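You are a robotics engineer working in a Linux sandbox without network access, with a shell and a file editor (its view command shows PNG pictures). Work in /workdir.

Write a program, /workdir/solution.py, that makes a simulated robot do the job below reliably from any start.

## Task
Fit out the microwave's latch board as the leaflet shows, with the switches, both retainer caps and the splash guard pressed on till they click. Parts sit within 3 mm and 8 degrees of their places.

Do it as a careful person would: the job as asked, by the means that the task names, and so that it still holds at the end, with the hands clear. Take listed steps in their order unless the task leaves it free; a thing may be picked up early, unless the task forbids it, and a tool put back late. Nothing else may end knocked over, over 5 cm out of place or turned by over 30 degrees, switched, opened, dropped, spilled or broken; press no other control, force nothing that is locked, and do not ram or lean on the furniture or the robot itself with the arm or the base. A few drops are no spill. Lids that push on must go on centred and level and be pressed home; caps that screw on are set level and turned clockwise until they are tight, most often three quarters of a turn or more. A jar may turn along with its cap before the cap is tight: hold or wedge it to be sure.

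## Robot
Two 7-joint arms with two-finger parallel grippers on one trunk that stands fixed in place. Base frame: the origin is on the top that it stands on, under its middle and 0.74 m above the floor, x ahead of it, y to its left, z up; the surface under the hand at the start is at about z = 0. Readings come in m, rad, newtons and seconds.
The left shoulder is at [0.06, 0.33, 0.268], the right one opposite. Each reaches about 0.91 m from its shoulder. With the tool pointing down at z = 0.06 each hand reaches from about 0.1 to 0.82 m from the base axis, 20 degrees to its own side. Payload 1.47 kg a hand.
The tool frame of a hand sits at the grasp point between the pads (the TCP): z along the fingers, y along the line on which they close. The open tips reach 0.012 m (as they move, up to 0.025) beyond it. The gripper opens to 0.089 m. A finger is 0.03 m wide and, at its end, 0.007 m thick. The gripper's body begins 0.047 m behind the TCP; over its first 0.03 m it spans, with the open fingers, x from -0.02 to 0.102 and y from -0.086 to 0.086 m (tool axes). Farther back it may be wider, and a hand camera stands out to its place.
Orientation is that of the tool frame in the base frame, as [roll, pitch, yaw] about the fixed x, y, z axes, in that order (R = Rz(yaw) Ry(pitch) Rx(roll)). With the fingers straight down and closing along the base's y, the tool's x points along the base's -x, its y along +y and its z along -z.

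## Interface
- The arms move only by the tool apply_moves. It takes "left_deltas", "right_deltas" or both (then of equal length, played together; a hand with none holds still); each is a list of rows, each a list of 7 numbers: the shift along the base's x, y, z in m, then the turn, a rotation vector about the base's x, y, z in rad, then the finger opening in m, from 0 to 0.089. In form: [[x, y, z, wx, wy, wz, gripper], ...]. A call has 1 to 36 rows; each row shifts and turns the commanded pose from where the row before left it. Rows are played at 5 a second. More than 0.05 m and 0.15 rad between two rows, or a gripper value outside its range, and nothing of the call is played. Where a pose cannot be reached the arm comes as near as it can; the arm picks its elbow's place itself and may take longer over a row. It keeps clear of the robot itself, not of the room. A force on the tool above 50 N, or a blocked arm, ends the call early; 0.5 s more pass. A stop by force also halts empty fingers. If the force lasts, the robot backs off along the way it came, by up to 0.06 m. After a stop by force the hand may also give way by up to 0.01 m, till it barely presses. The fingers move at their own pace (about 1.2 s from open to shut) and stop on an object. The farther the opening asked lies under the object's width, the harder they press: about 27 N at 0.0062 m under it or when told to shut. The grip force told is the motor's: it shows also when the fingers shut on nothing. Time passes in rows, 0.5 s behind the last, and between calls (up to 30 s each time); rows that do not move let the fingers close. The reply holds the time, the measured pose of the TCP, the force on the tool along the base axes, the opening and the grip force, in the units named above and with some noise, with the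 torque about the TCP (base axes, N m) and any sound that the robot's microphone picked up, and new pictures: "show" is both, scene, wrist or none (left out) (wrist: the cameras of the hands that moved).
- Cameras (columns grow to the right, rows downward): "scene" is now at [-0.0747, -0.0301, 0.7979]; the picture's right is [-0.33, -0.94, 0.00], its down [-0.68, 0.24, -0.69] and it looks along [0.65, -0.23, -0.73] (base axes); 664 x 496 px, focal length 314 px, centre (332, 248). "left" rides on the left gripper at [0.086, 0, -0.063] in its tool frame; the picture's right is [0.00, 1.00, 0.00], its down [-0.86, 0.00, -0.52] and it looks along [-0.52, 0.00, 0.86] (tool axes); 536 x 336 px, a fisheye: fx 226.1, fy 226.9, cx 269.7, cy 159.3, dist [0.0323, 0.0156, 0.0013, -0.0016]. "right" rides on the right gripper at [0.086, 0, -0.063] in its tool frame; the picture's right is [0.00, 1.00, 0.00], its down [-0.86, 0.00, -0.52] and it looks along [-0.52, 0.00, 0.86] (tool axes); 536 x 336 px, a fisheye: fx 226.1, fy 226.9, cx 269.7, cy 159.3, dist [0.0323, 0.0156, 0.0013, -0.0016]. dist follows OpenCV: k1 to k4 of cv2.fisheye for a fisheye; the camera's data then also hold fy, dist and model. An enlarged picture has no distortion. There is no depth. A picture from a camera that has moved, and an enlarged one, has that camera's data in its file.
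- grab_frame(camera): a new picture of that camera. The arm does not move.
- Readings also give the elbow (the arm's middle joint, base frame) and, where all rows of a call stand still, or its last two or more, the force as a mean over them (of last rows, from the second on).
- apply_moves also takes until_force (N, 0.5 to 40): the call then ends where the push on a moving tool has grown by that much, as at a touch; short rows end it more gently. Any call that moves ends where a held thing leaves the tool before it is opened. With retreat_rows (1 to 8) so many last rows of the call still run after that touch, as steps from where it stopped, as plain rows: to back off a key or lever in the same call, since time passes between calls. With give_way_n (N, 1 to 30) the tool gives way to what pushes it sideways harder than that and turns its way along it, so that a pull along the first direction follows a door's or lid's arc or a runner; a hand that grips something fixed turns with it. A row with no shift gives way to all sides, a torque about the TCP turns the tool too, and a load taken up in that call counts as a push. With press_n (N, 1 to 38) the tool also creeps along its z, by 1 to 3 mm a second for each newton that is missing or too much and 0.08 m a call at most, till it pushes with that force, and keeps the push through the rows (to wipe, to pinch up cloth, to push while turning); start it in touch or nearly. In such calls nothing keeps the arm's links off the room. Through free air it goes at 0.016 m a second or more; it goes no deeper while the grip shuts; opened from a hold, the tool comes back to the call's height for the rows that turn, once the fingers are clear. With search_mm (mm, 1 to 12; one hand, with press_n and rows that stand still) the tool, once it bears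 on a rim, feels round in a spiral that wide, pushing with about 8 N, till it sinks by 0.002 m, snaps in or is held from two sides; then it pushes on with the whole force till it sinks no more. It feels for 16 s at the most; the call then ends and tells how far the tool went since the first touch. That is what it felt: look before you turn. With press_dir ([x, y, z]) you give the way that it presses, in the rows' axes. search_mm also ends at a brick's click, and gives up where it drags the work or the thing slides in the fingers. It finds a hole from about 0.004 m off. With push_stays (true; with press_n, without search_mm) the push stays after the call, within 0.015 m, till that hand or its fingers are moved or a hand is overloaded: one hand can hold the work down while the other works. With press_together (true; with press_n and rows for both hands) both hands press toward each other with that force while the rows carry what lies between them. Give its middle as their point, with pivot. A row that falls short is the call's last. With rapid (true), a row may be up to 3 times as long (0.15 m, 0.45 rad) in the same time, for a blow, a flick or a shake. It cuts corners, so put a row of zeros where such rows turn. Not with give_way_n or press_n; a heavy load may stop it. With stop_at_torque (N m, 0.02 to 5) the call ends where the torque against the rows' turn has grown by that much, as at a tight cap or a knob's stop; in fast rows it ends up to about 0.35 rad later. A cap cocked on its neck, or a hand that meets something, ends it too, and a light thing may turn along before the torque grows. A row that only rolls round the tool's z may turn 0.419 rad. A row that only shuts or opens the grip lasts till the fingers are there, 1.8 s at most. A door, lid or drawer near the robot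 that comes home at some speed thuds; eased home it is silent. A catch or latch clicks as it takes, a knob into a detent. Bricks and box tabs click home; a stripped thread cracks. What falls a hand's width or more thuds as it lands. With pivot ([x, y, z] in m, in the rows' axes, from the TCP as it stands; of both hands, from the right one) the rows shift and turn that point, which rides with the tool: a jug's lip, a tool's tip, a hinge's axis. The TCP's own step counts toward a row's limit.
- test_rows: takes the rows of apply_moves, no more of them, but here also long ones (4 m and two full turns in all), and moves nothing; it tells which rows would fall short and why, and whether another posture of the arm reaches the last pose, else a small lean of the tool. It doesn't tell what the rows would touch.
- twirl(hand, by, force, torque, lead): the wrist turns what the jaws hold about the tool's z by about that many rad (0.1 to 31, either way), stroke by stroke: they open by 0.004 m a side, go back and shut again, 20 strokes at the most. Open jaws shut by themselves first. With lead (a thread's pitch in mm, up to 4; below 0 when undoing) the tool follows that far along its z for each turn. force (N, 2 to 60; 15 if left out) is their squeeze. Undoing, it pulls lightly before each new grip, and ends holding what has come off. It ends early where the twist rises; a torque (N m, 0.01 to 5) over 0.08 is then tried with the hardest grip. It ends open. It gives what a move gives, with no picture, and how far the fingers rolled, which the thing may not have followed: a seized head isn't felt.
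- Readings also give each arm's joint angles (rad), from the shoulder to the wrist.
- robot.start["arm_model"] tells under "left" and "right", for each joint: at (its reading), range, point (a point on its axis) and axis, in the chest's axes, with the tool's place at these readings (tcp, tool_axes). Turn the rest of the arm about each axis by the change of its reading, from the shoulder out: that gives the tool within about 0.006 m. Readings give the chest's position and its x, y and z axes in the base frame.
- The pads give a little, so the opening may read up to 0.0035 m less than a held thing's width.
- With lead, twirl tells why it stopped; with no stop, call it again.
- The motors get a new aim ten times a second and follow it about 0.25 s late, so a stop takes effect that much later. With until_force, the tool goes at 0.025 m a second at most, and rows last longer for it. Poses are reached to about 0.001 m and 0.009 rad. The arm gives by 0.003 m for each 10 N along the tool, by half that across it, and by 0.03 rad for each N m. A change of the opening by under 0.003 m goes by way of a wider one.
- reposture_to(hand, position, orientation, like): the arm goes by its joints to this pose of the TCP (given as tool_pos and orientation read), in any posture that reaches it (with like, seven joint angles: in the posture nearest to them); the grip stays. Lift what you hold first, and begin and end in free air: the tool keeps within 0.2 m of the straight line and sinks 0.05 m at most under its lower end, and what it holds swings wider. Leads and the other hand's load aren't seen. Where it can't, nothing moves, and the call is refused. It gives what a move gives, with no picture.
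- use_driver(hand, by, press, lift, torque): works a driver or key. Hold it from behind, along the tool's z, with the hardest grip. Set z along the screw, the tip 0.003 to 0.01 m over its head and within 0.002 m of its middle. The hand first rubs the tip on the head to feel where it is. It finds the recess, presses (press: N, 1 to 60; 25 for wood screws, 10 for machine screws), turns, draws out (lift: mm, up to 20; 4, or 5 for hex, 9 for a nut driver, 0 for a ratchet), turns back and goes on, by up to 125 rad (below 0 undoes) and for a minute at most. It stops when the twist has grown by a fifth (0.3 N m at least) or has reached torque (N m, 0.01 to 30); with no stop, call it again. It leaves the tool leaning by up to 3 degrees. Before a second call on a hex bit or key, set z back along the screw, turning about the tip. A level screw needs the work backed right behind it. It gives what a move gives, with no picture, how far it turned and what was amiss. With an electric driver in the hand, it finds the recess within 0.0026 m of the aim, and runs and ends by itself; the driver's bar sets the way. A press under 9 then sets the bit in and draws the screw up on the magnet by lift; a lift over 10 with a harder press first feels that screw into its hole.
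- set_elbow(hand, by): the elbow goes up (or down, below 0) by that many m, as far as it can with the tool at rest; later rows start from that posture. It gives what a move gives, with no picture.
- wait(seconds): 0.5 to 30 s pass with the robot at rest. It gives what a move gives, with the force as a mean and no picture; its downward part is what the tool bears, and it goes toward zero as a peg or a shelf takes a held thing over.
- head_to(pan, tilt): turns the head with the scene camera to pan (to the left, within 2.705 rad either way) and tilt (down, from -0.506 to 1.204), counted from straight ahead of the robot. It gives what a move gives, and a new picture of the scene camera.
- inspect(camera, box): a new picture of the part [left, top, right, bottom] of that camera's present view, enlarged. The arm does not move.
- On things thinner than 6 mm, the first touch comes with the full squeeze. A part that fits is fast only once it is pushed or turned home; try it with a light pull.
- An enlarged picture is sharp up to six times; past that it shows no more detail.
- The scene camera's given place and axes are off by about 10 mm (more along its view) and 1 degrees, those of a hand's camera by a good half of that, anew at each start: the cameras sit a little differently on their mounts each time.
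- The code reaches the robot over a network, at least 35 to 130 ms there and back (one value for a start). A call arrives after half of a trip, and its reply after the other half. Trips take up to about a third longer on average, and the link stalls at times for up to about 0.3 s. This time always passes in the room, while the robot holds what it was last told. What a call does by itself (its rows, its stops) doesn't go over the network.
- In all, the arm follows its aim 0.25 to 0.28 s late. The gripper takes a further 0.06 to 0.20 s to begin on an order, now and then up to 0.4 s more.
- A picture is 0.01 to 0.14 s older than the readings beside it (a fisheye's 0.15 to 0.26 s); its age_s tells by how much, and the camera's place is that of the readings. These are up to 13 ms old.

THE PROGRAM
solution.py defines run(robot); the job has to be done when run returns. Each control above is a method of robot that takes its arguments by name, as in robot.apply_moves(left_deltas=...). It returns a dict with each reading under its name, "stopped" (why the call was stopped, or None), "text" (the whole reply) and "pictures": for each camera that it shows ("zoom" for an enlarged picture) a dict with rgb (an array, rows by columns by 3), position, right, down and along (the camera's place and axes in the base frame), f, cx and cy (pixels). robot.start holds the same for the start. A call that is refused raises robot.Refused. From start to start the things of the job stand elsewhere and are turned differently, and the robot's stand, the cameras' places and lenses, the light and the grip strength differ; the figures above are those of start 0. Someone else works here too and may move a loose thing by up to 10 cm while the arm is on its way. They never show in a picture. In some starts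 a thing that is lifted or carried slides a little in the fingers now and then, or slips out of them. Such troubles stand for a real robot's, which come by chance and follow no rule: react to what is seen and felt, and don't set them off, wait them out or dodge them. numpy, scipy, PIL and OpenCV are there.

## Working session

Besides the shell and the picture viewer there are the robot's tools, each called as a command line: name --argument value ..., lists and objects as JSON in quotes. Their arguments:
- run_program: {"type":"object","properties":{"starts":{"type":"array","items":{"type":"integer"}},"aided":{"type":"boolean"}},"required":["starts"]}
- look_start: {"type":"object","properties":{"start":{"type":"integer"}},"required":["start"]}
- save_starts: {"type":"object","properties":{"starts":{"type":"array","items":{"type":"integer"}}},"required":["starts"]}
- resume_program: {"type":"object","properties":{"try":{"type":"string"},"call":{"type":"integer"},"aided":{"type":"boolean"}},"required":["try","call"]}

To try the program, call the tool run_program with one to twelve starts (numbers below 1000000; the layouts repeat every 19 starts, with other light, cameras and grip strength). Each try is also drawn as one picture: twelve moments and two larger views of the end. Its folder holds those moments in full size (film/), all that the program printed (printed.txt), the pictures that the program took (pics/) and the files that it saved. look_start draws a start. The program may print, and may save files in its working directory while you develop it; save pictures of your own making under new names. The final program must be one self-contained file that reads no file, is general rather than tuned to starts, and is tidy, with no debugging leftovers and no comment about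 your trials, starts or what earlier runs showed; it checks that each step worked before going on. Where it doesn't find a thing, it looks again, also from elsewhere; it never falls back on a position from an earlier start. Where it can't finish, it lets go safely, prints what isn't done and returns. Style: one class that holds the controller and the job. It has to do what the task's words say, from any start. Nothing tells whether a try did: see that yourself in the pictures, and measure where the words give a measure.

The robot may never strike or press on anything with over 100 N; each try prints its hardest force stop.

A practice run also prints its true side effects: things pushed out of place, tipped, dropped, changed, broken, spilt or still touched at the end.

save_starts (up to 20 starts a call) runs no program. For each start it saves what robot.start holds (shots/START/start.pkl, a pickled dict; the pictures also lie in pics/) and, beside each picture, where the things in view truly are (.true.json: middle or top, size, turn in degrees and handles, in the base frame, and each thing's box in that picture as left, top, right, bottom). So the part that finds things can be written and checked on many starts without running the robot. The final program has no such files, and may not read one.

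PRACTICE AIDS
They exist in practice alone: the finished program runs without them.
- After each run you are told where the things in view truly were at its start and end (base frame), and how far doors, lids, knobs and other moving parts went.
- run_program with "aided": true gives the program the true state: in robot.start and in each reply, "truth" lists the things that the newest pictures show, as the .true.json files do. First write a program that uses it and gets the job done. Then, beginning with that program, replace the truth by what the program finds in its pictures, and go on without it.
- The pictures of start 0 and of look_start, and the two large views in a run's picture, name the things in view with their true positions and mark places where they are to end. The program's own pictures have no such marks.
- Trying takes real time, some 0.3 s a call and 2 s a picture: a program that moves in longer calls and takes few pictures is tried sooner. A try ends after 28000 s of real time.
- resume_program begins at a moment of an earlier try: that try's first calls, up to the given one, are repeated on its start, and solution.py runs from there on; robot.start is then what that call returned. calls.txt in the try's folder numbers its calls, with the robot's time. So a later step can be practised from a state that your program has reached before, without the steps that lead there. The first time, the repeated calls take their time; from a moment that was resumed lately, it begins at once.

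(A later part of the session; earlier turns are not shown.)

View /tmp/a.png

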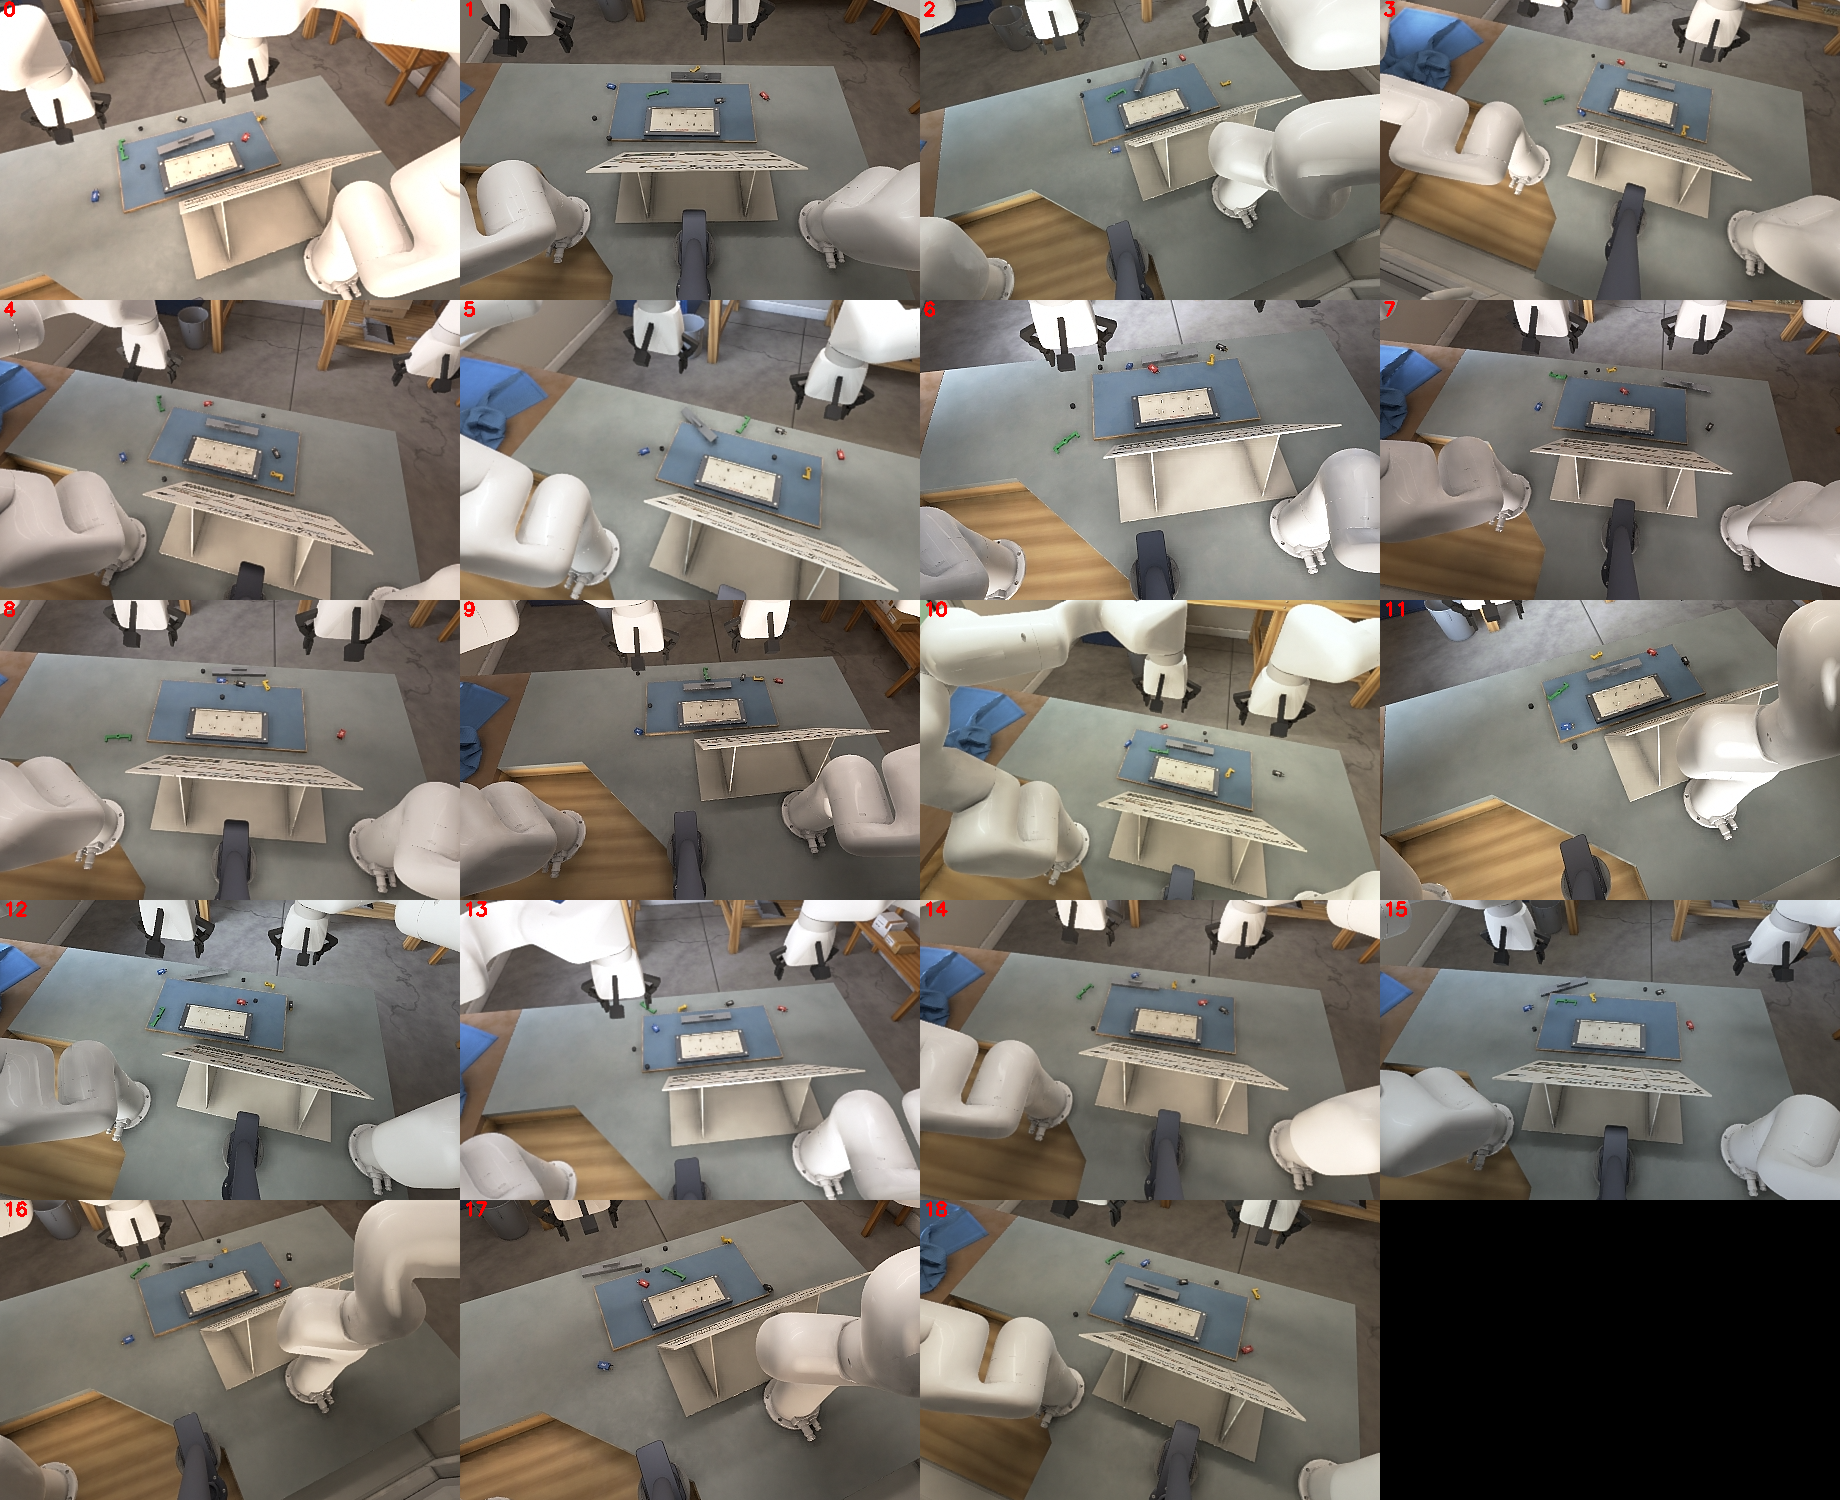

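```bash
mkdir -p /workdir/dev; cd /workdir; cat > dev/h.py <<'E'
import numpy as np, pickle, time
from scipy.spatial.transform import Rotation as Rot
DOWN=np.diag([-1.,1,-1])
Rz=lambda a:Rot.from_euler('z',a,degrees=True).as_matrix()
Ry=lambda a:Rot.from_euler('y',a,degrees=True).as_matrix()
Rx=lambda a:Rot.from_euler('x',a,degrees=True).as_matrix()
def tool(yaw):
    "tool x points along base direction yaw"
    return Rz(yaw)@np.diag([1.,-1,-1])
def proj(c,P):
    d=np.array(P,float)-c['position']; x,y,z=d@c['right'],d@c['down'],d@c['along']
    if 'dist' not in c: return np.stack([c['cx']+c['f']*x/z,c['cy']+c['f']*y/z],-1)
    r=np.hypot(x,y)+1e-12; t=np.arctan2(r,z); k=c['dist']
    td=t*(1+k[0]*t**2+k[1]*t**4+k[2]*t**6+k[3]*t**8)
    return np.stack([c['cx']+c['f']*td*x/r,c['cy']+c['fy']*td*y/r],-1)
class B:
    def __init__(s,r):
        s.r=r; s.last=r.start; s.log=[]; s.qlog=[]
        s.p={h:np.array(r.start[h+'_tool_pos']) for h in('left','right')}
        s.R={h:Rot.from_euler('xyz',r.start[h+'_orientation']).as_matrix() for h in('left','right')}
        s.g={'left':.089,'right':.089}; s.yaw={'left':180.,'right':180.}
        s.lens={h:r.start['pictures'][h] for h in('left','right') if h in r.start['pictures']}
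    def rows(s,h,rows,**k):
        for i in range(0,len(rows),36):
            o=s.r.apply_moves(**{h+'_deltas':[[float(x) for x in r] for r in rows[i:i+36]]},**k)
            s.last=o
            if o['stopped'] or 'reach' in o['text'] or 'leant' in o['text']: print(o['text'].split('right_elbow')[-1])
        s.qlog.append((h,rows,{k:v for k,v in o.items() if k!='pictures'}))
        return o
    def go(s,h,p,R=None,g=None,yaw=None,step=.04,rest=1,**k):
        p=np.array(p,float)
        if g is not None: s.g[h]=g
        d=p-s.p[h]
        if yaw is not None:
            w=np.radians([0,0,yaw-s.yaw[h]]); s.yaw[h]=yaw; R=Rot.from_rotvec(w).as_matrix()@s.R[h]
        else:
            if R is None: R=s.R[h]
            w=Rot.from_matrix(R@s.R[h].T).as_rotvec()
        n=int(max(1,np.ceil(np.linalg.norm(d)/step),np.ceil(np.linalg.norm(w)/.14)))
        o=s.rows(h,[[*(d/n),*(w/n),s.g[h]]]*n+[[0]*6+[s.g[h]]]*rest,**k)
        s.p[h]=p;s.R[h]=R
        if o['stopped']: s.p[h],s.R[h]=s.pose(h)
        return o
    def pose(s,h):
        return np.array(s.last[h+'_tool_pos']),Rot.from_euler('xyz',s.last[h+'_orientation']).as_matrix()
    def cam(s,h):
        p,R=s.pose(h); c=dict(s.lens[h])
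        c.update(position=p+R@[.086,0,-.063],right=R@[0,1,0],down=R@[-.8557,0,-.5175],along=R@[-.5175,0,.8557]); return c
    def zoom(s,h,P,w,tag=''):
        u=proj(s.cam(h),P)
        box=[u[0]-w,u[1]-w,u[0]+w,u[1]+w]
        o=s.r.inspect(camera=h,box=[int(min(max(v,0),m)) for v,m in zip(box,(536,336,536,336))])
        s.log.append(dict(tag=tag,hand=h,pic=o['pictures']['zoom'],pose=s.pose(h),P=P,box=box,reply={k:v for k,v in o.items() if k!='pictures'},last={k:v for k,v in s.last.items() if k!='pictures'}))
        return o
    def view(s,h,P,yaw,hh=.07,off=.02):
        P=np.array(P,float)
        return s.go(h,P+[0,0,hh]-off*np.array([np.cos(np.radians(yaw)),np.sin(np.radians(yaw)),0]),yaw=yaw,rest=3)
    def save(s): pickle.dump(dict(log=s.log,q=s.qlog,start={k:v for k,v in s.r.start.items() if k!='pictures'}),open('log.pkl','wb'))
E
cat > solution.py <<'E'
import sys; sys.path.insert(0,'/workdir/dev')
from h import *
def run(robot):
    b=B(robot); t0=time.time()
    b.go('left',[.44,.33,.3])
    h='right'
    b.go(h,[.45,-.11,.25],yaw=90)
    for yaw in(90,45,0,-45,-90):
        b.view(h,[.402,-.11,.03],yaw,hh=.10,off=0.0)
        b.zoom(h,[.402,-.11,.03],150,'board')
        for dy in(-.06,0,.06): b.zoom(h,[.40,-.11+dy,.03],50,'boardpart')
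    print(time.time()-t0)
    for name,P,yaws in(('red',[.458,-.271,.017],(-90,-20,50,120)),('yellow',[.513,-.346,.013],(120,50,-20,-90)),('black',[.604,-.098,.005],(-90,0,90))):
        for yaw in yaws:
            b.view(h,P,yaw,hh=.07,off=0); b.zoom(h,P,45,name)
    b.save()
    b.go(h,[.45,-.3,.25])
    h='left'
    b.go(h,[.5,.1,.25],yaw=90)
    for name,P,yaws in(('green',[.533,.094,.017],(90,0,-90)),('cap',[.455,.048,.018],(-90,0)),('capup',[.605,.034,.006],(0,90)),('blue',[.417,.18,.005],(90,0,-90))):
        for yaw in yaws:
            b.view(h,P,yaw,hh=.07,off=0); b.zoom(h,P,70 if name=='green' else 45,name)
    b.save()
    print(time.time()-t0)
E
```

```text
(no output)
```

run_program --starts '[0]'

```text
start 0: the program ran to its end; ended at 80 s after 71 calls; force stops 0; side effects: none; picture: runs/006_start0/film.png
truly, at the start (base frame, m): yellow switch lever middle [0.513, -0.346, 0.013], turned 127.0 degrees; green switch lever middle [0.533, 0.094, 0.017], turned -178.0 degrees; black door switch middle [0.604, -0.098, 0.005], turned 47.0 degrees; red door switch middle [0.458, -0.271, 0.017], turned -44.0 degrees; blue door switch middle [0.417, 0.18, 0.005], turned -8.0 degrees; black retainer cap middle [0.605, 0.034, 0.006], turned 104.0 degrees; black retainer cap middle [0.455, 0.048, 0.018], turned 106.0 degrees; splash guard middle [0.496, -0.09, 0.026], turned -84.0 degrees; latch leaflet middle [0.224, -0.234, 0.133], turned 89.0 degrees; latch board middle [0.402, -0.11, 0.03], turned 90.0 degrees; latch job board middle [0.45, -0.11, 0.006], turned 90.0 degrees
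truly, at the end (base frame, m): yellow switch lever middle [0.57, -0.412, 0.005], turned 106.0 degrees; green switch lever middle [0.533, 0.094, 0.017], turned -178.0 degrees; black door switch middle [0.604, -0.098, 0.005], turned 47.0 degrees; red door switch middle [0.458, -0.271, 0.017], turned -44.0 degrees; blue door switch middle [0.417, 0.18, 0.005], turned -8.0 degrees; black retainer cap middle [0.605, 0.034, 0.006], turned 104.0 degrees; black retainer cap middle [0.455, 0.048, 0.018], turned 106.0 degrees; splash guard middle [0.496, -0.09, 0.026], turned -84.0 degrees; latch leaflet middle [0.224, -0.234, 0.133], turned 89.0 degrees; latch board middle [0.402, -0.11, 0.03], turned 90.0 degrees; latch job board middle [0.45, -0.11, 0.006], turned 90.0 degrees
44.106162309646606
: [0.0357, -0.3675, 0.5621]
left joints allow a turn about the tool's z of: [0.0, -6.109]
chest position: [0.0002, -0.0001, 0.268]
chest axes: [[1.0, 0.0, 0.0], [0.0, 1.0, 0.0], [0.0, 0.0, 1.0]]
head pan, tilt: [-0.339, 0.812]
: [0.0357, -0.3675, 0.5621]
left joints allow a turn about the tool's z of: [0.0, -6.109]
chest position: [0.0002, -0.0001, 0.268]
chest axes: [[1.0, 0.0, 0.0], [0.0, 1.0, 0.0], [0.0, 0.0, 1.0]]
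head pan, tilt: [-0.339, 0.812]
: [0.0357, -0.3675, 0.5621]
left joints allow a turn about the tool's z of: [0.0, -6.109]
chest position: [0.0002, -0.0001, 0.268]
chest axes: [[1.0, 0.0, 0.0], [0.0, 1.0, 0.0], [0.0, 0.0, 1.0]]
head pan, tilt: [-0.339, 0.812]
: [0.0357, -0.3675, 0.5621]
left joints allow a turn about the tool's z of: [0.0, -6.109]
chest position: [0.0002, -0.0001, 0.268]
chest axes: [[1.0, 0.0, 0.0], [0.0, 1.0, 0.0], [0.0, 0.0, 1.0]]
head pan, tilt: [-0.339, 0.812]
134.93744540214539
```

```bash
cd /workdir; cat > dev/show.py <<'E'
import sys,pickle,cv2,numpy as np
# show.py run tag cols scale [idx...]
L=pickle.load(open(f'/workdir/runs/{sys.argv[1]}/log.pkl','rb'))['log']
tags=sys.argv[2].split(',');cols=int(sys.argv[3]);sc=float(sys.argv[4])
sel=[(k,l) for k,l in enumerate(L) if l['tag'] in tags or str(k) in tags]
I=[]
for k,l in sel:
    i=cv2.resize(np.ascontiguousarray(l['pic']['rgb'][...,::-1]),None,fx=sc,fy=sc,interpolation=cv2.INTER_AREA if sc<1 else cv2.INTER_CUBIC)
    cv2.putText(i,f"{k} {l['tag']}",(2,12),0,.45,(0,255,255),1); I.append(i)
while len(I)%cols: I.append(I[0]*0)
cv2.imwrite('/tmp/a.png',np.vstack([np.hstack(I[k:k+cols]) for k in range(0,len(I),cols)]))
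E
python3 dev/show.py 006_start0 9,10,11,1,2,3 3 1; cp /tmp/a.png /tmp/b.png; python3 dev/show.py 006_start0 red,black 3 1
```

```text
(no output)
```

View /tmp/b.png

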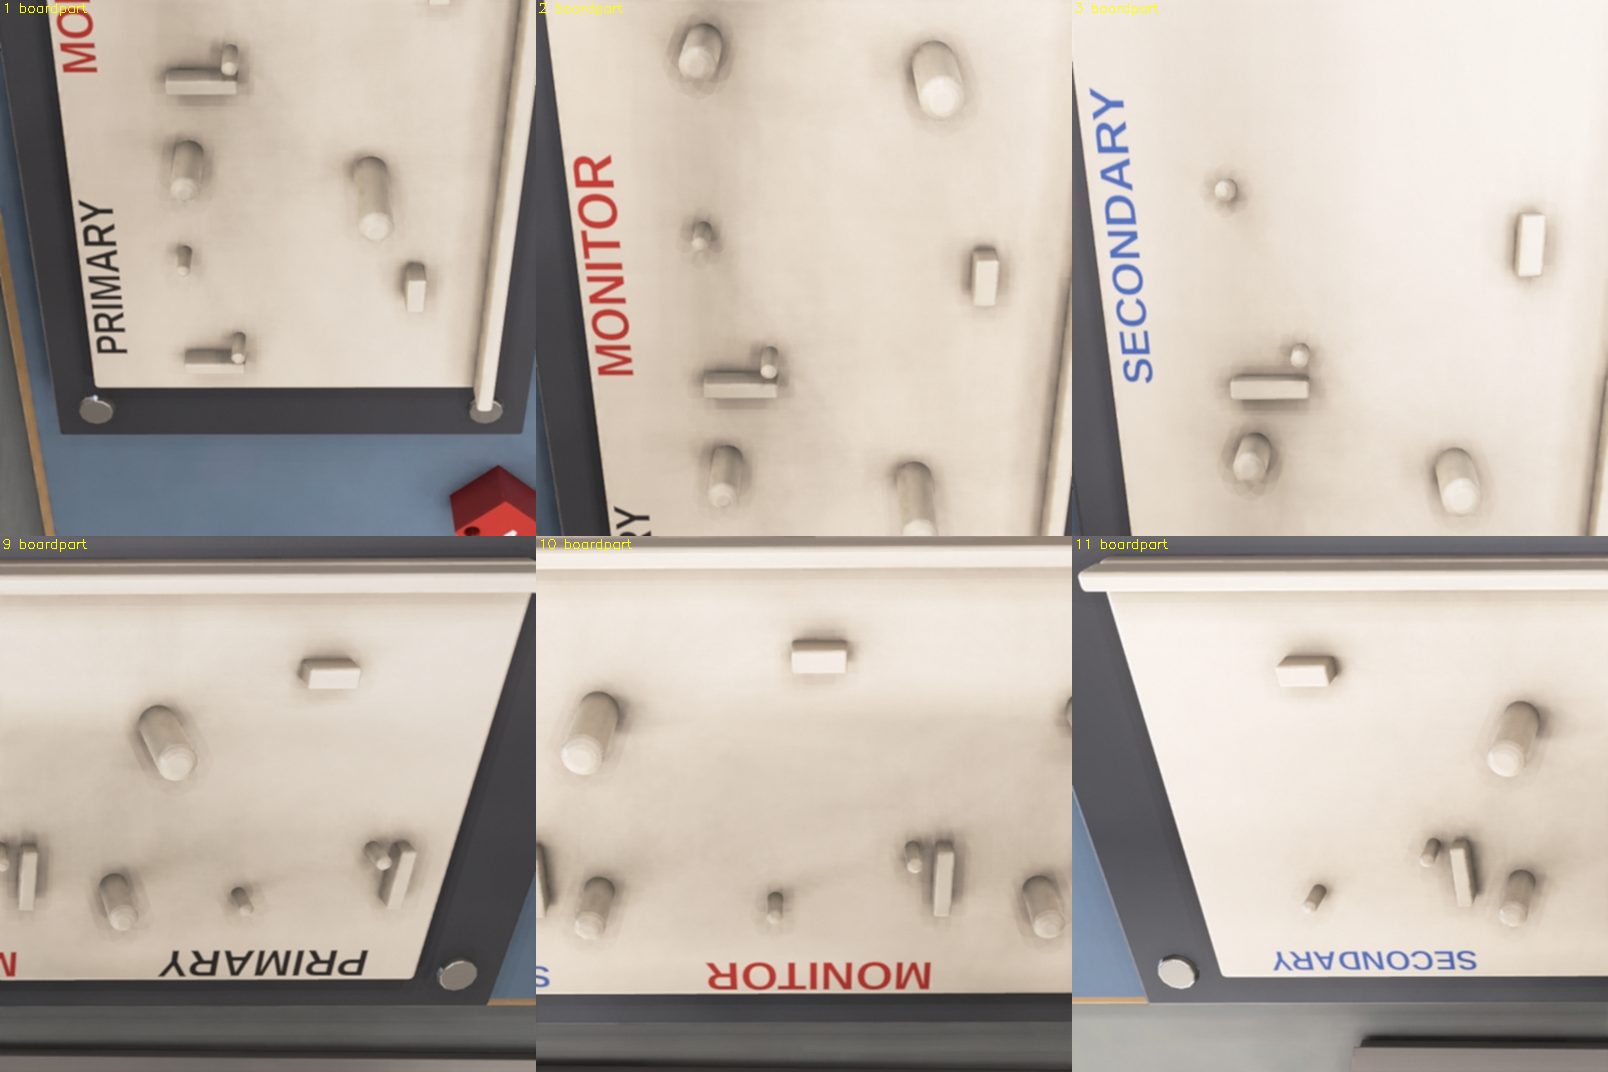

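View /tmp/a.png

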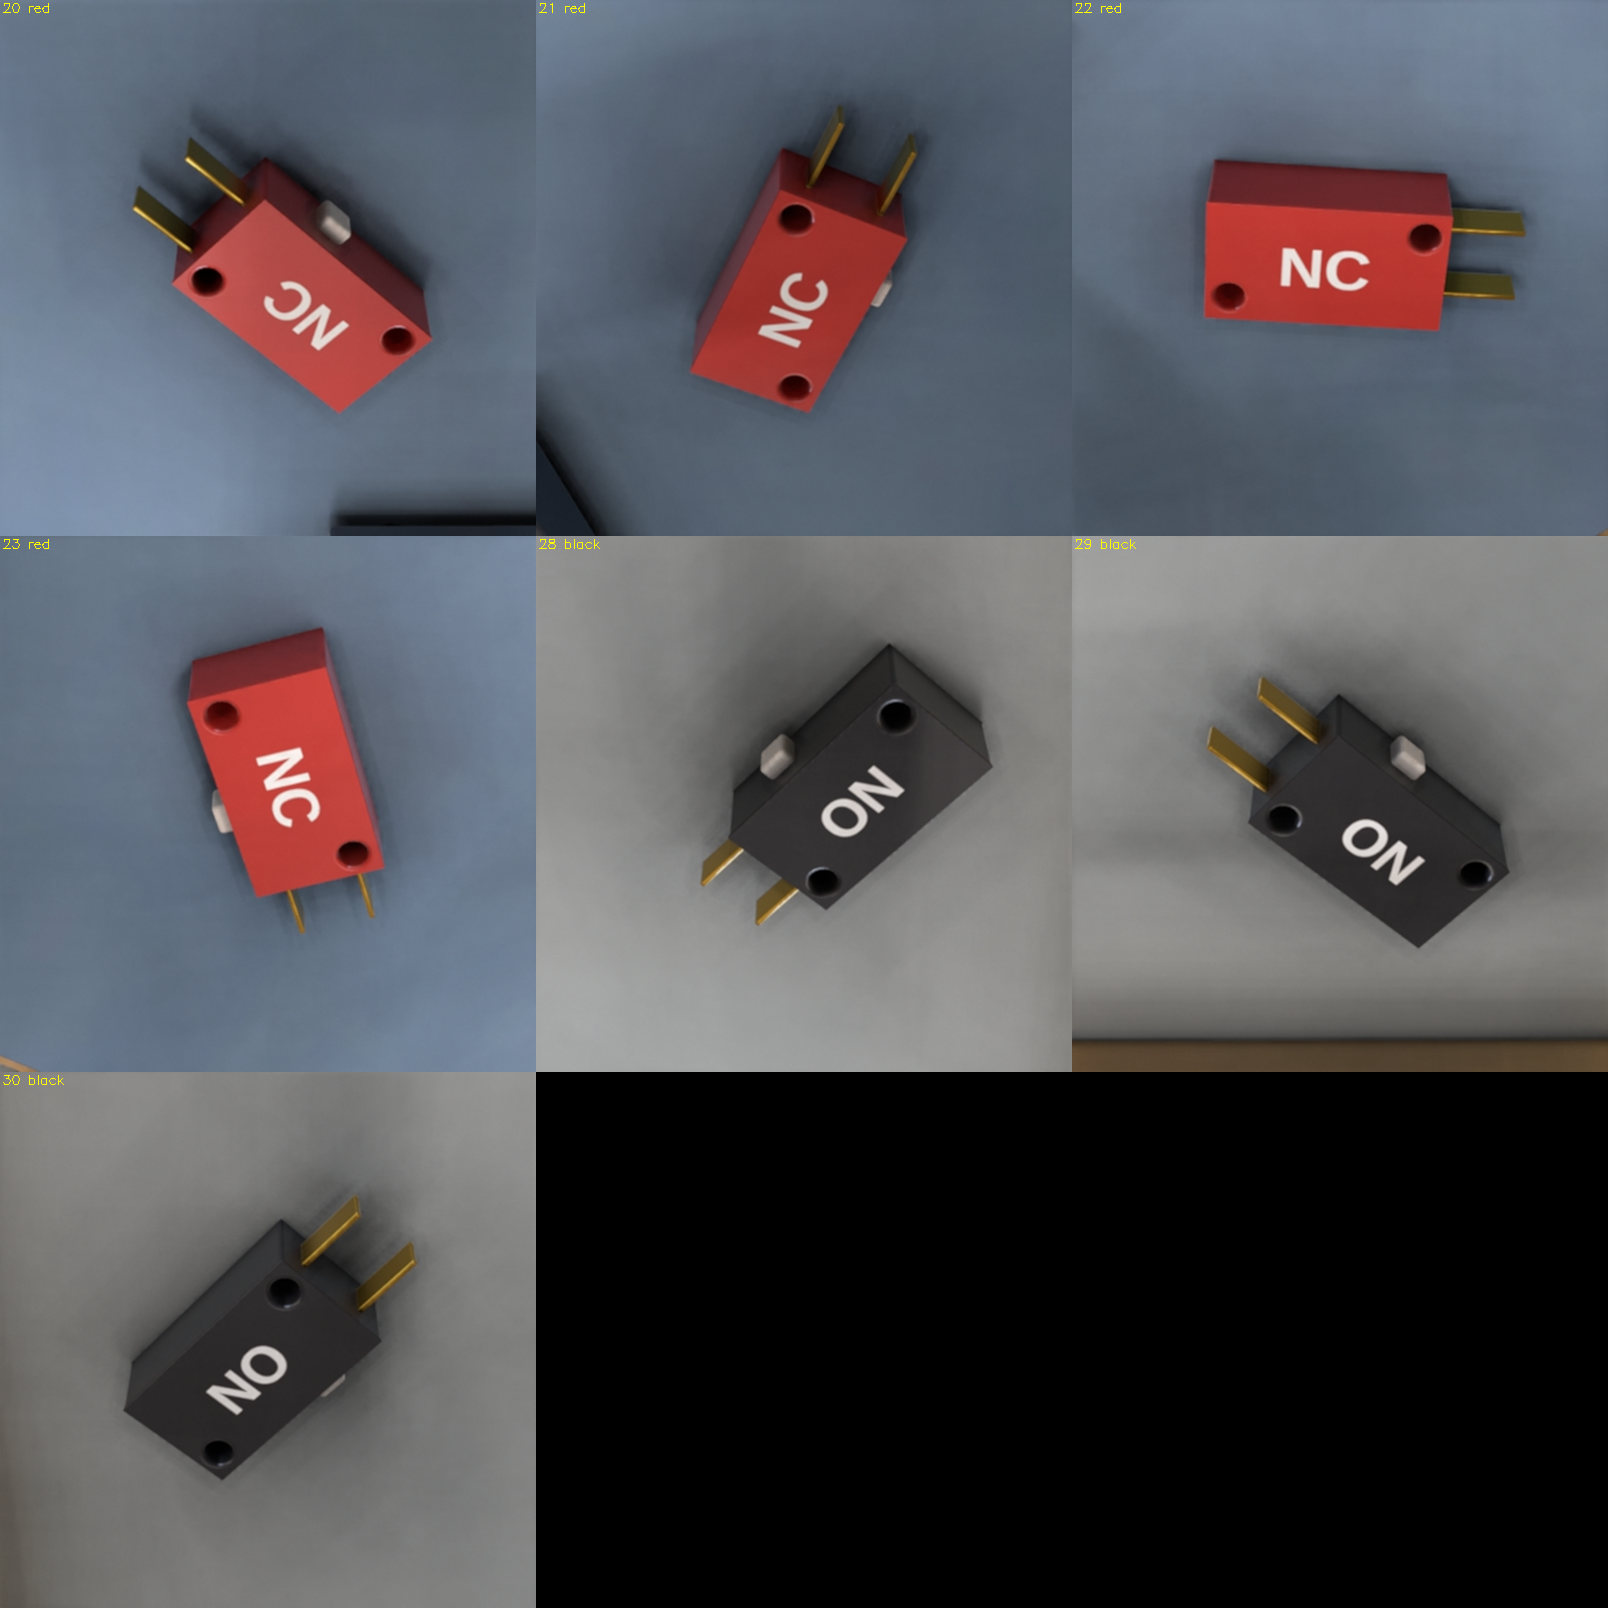

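```bash
cd /workdir; python3 dev/show.py 006_start0 green,cap,capup,blue,24,25 4 .75
```

```text
(no output)
```

View /tmp/a.png

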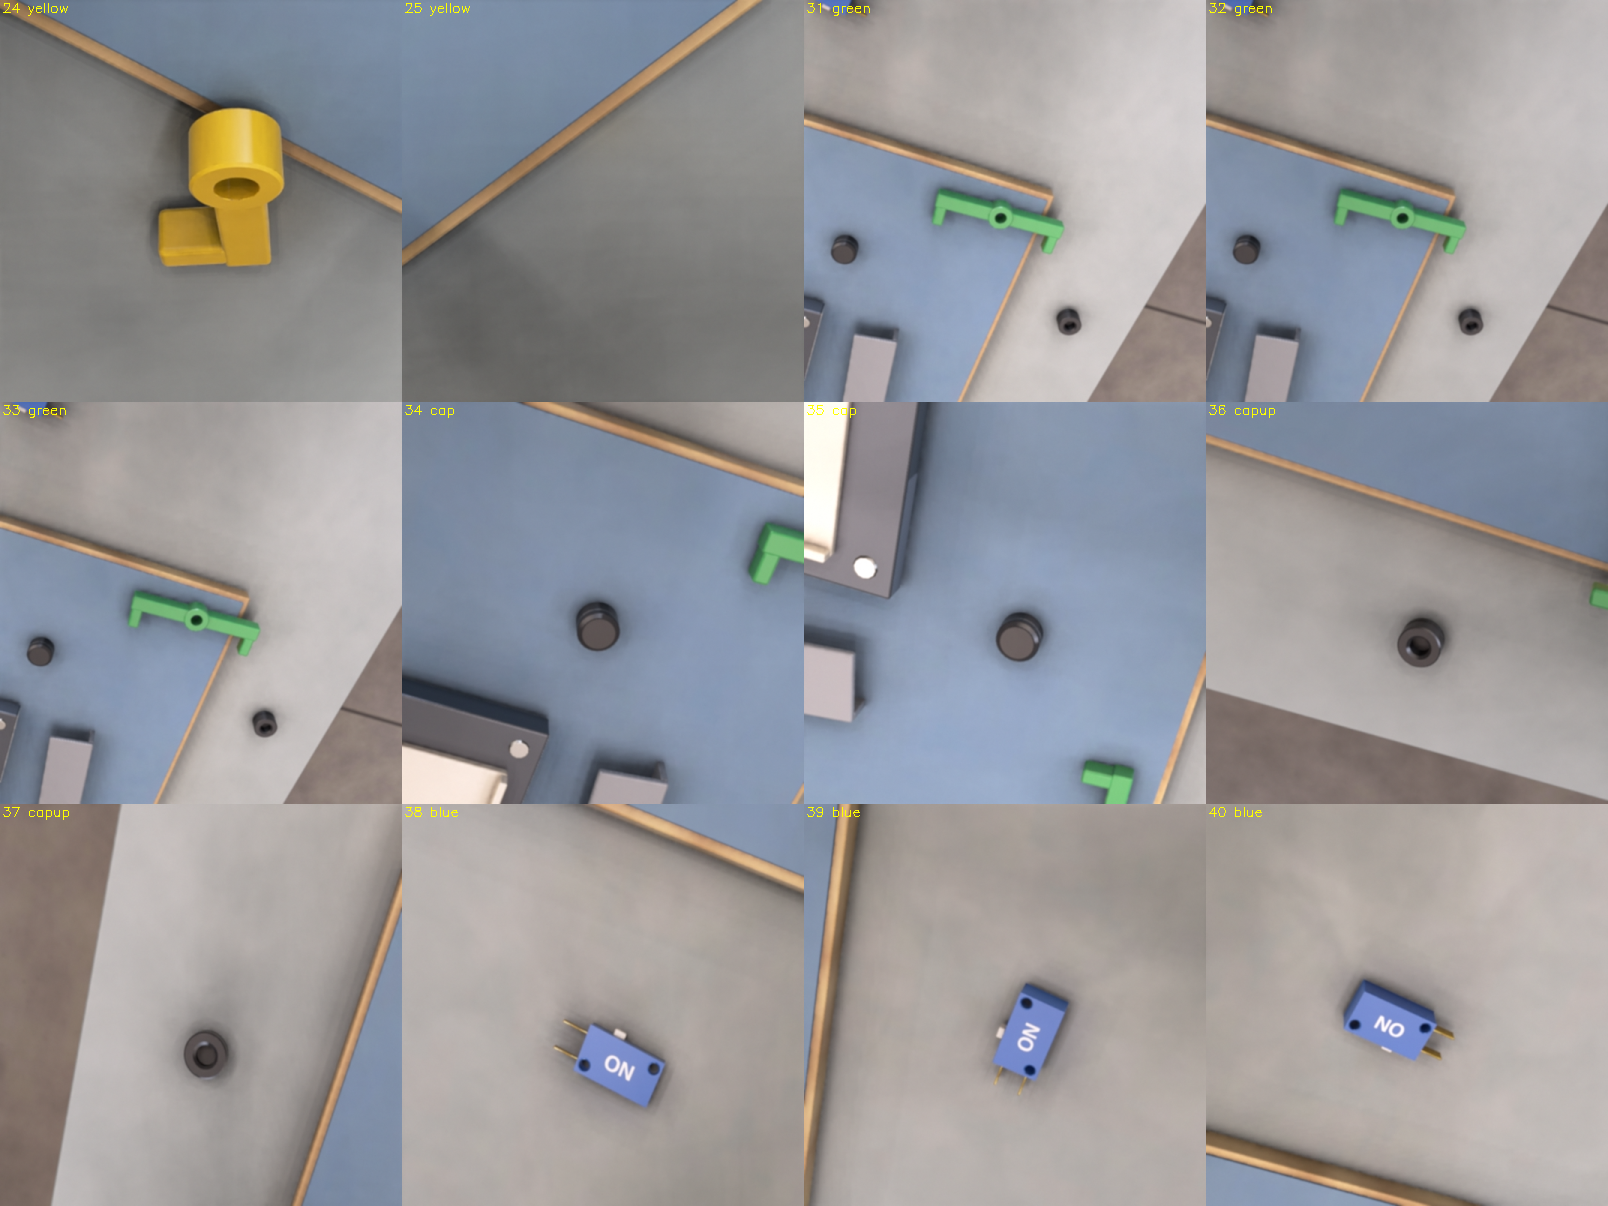

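```bash
cd /workdir; cat > dev/sift_ba.py <<'E'
# first hand-eye estimate and ortho picture
import sys; sys.path.insert(0,'/workdir/dev')
from h import *
import cv2
L=pickle.load(open('runs/006_start0/log.pkl','rb'))['log']
for l in L[:20:2]:
    p,R=l['pose']; c=l['pic']
    Rc=np.array([c['right'],c['down'],c['along']]).T
    print(l['tag'],(R.T@(c['position']-p)).round(4),Rot.from_matrix(R.T@Rc).as_rotvec().round(4),c['f'],c['cx'],c['cy'],l['box'])
def ortho(c,z,x0,x1,y0,y1,res):
    X,Y=np.meshgrid(np.arange(x0,x1,res),np.arange(y0,y1,res),indexing='ij')
    uv=proj(c,np.stack([X,Y,X*0+z],-1)).astype('f4')
    return cv2.remap(c['rgb'],uv[...,0],uv[...,1],cv2.INTER_LINEAR)
I=[]
for ks in([9,10,11],[1,2,3],[17,18,19]):
    o=np.zeros((600,1300,3),np.uint8)
    for k in ks:
        a=ortho(L[k]['pic'],.030,.342,.4619,-.24,.0199,.0002); m=a.sum(-1)>0; o[m]=a[m]
    for i in range(0,1300,50): cv2.line(o,(i,0),(i,8),(255,0,0)); cv2.putText(o,str(i//5-130),(i-10,20),0,.35,(255,0,0))
    for i in range(0,600,50): cv2.line(o,(0,i),(8,i),(255,0,0)); cv2.putText(o,str(i//5-60),(10,i+4),0,.35,(255,0,0))
    I.append(o)
cv2.imwrite('/tmp/a.png',np.vstack(I)[...,::-1])
E
python3 dev/sift_ba.py
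```

```text
board [ 0.0852 -0.0004 -0.0628] [-0.4261 -0.4265  1.5293] 291.3 269.5 295.2 [np.float64(119.15199512212968), np.float64(-4.198890691985497), np.float64(419.1519951221297), np.float64(295.8011093080145)]
boardpart [ 0.0852 -0.0004 -0.0628] [-0.4261 -0.4265  1.5294] 1164.4 288.0 346.0 [np.float64(216.67577206179823), np.float64(95.79952092869107), np.float64(316.6757720617982), np.float64(195.79952092869107)]
board [ 0.0853  0.     -0.063 ] [-0.4268 -0.4251  1.5283] 291.3 269.5 294.2 [np.float64(119.72121350141032), np.float64(-3.3572391901345497), np.float64(419.7212135014103), np.float64(296.6427608098654)]
boardpart [ 0.0853  0.     -0.063 ] [-0.4267 -0.425   1.5282] 1167.2 283.0 329.8 [np.float64(217.99048466401268), np.float64(98.17816581044579), np.float64(317.9904846640127), np.float64(198.1781658104458)]
board [ 0.0856  0.0008 -0.0633] [-0.4263 -0.4237  1.5294] 291.3 267.2 294.2 [np.float64(120.50868796572092), np.float64(-3.511388812521375), np.float64(420.5086879657209), np.float64(296.4886111874786)]
boardpart [ 0.0856  0.0008 -0.0633] [-0.4263 -0.4237  1.5293] 1167.2 265.9 329.5 [np.float64(220.51173220348903), np.float64(98.65905226867977), np.float64(320.51173220348903), np.float64(198.65905226867977)]
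board [ 0.0862  0.0009 -0.063 ] [-0.4255 -0.4246  1.5276] 291.3 267.2 295.3 [np.float64(120.33003052915984), np.float64(-4.527619193692686), np.float64(420.33003052915984), np.float64(295.47238080630734)]
boardpart [ 0.0862  0.0009 -0.063 ] [-0.4255 -0.4246  1.5274] 1167.2 255.2 335.2 [np.float64(222.05303200874118), np.float64(97.01061215383172), np.float64(322.0530320087412), np.float64(197.01061215383172)]
board [ 0.0869  0.0006 -0.0631] [-0.4242 -0.4246  1.5289] 291.3 267.2 295.3 [np.float64(120.38717359965483), np.float64(-4.290813632957537), np.float64(420.38717359965483), np.float64(295.70918636704243)]
boardpart [ 0.0869  0.0006 -0.0631] [-0.4242 -0.4246  1.5288] 1164.4 255.3 345.7 [np.float64(222.84133297442662), np.float64(95.71796398065436), np.float64(322.8413329744266), np.float64(195.71796398065436)]
```

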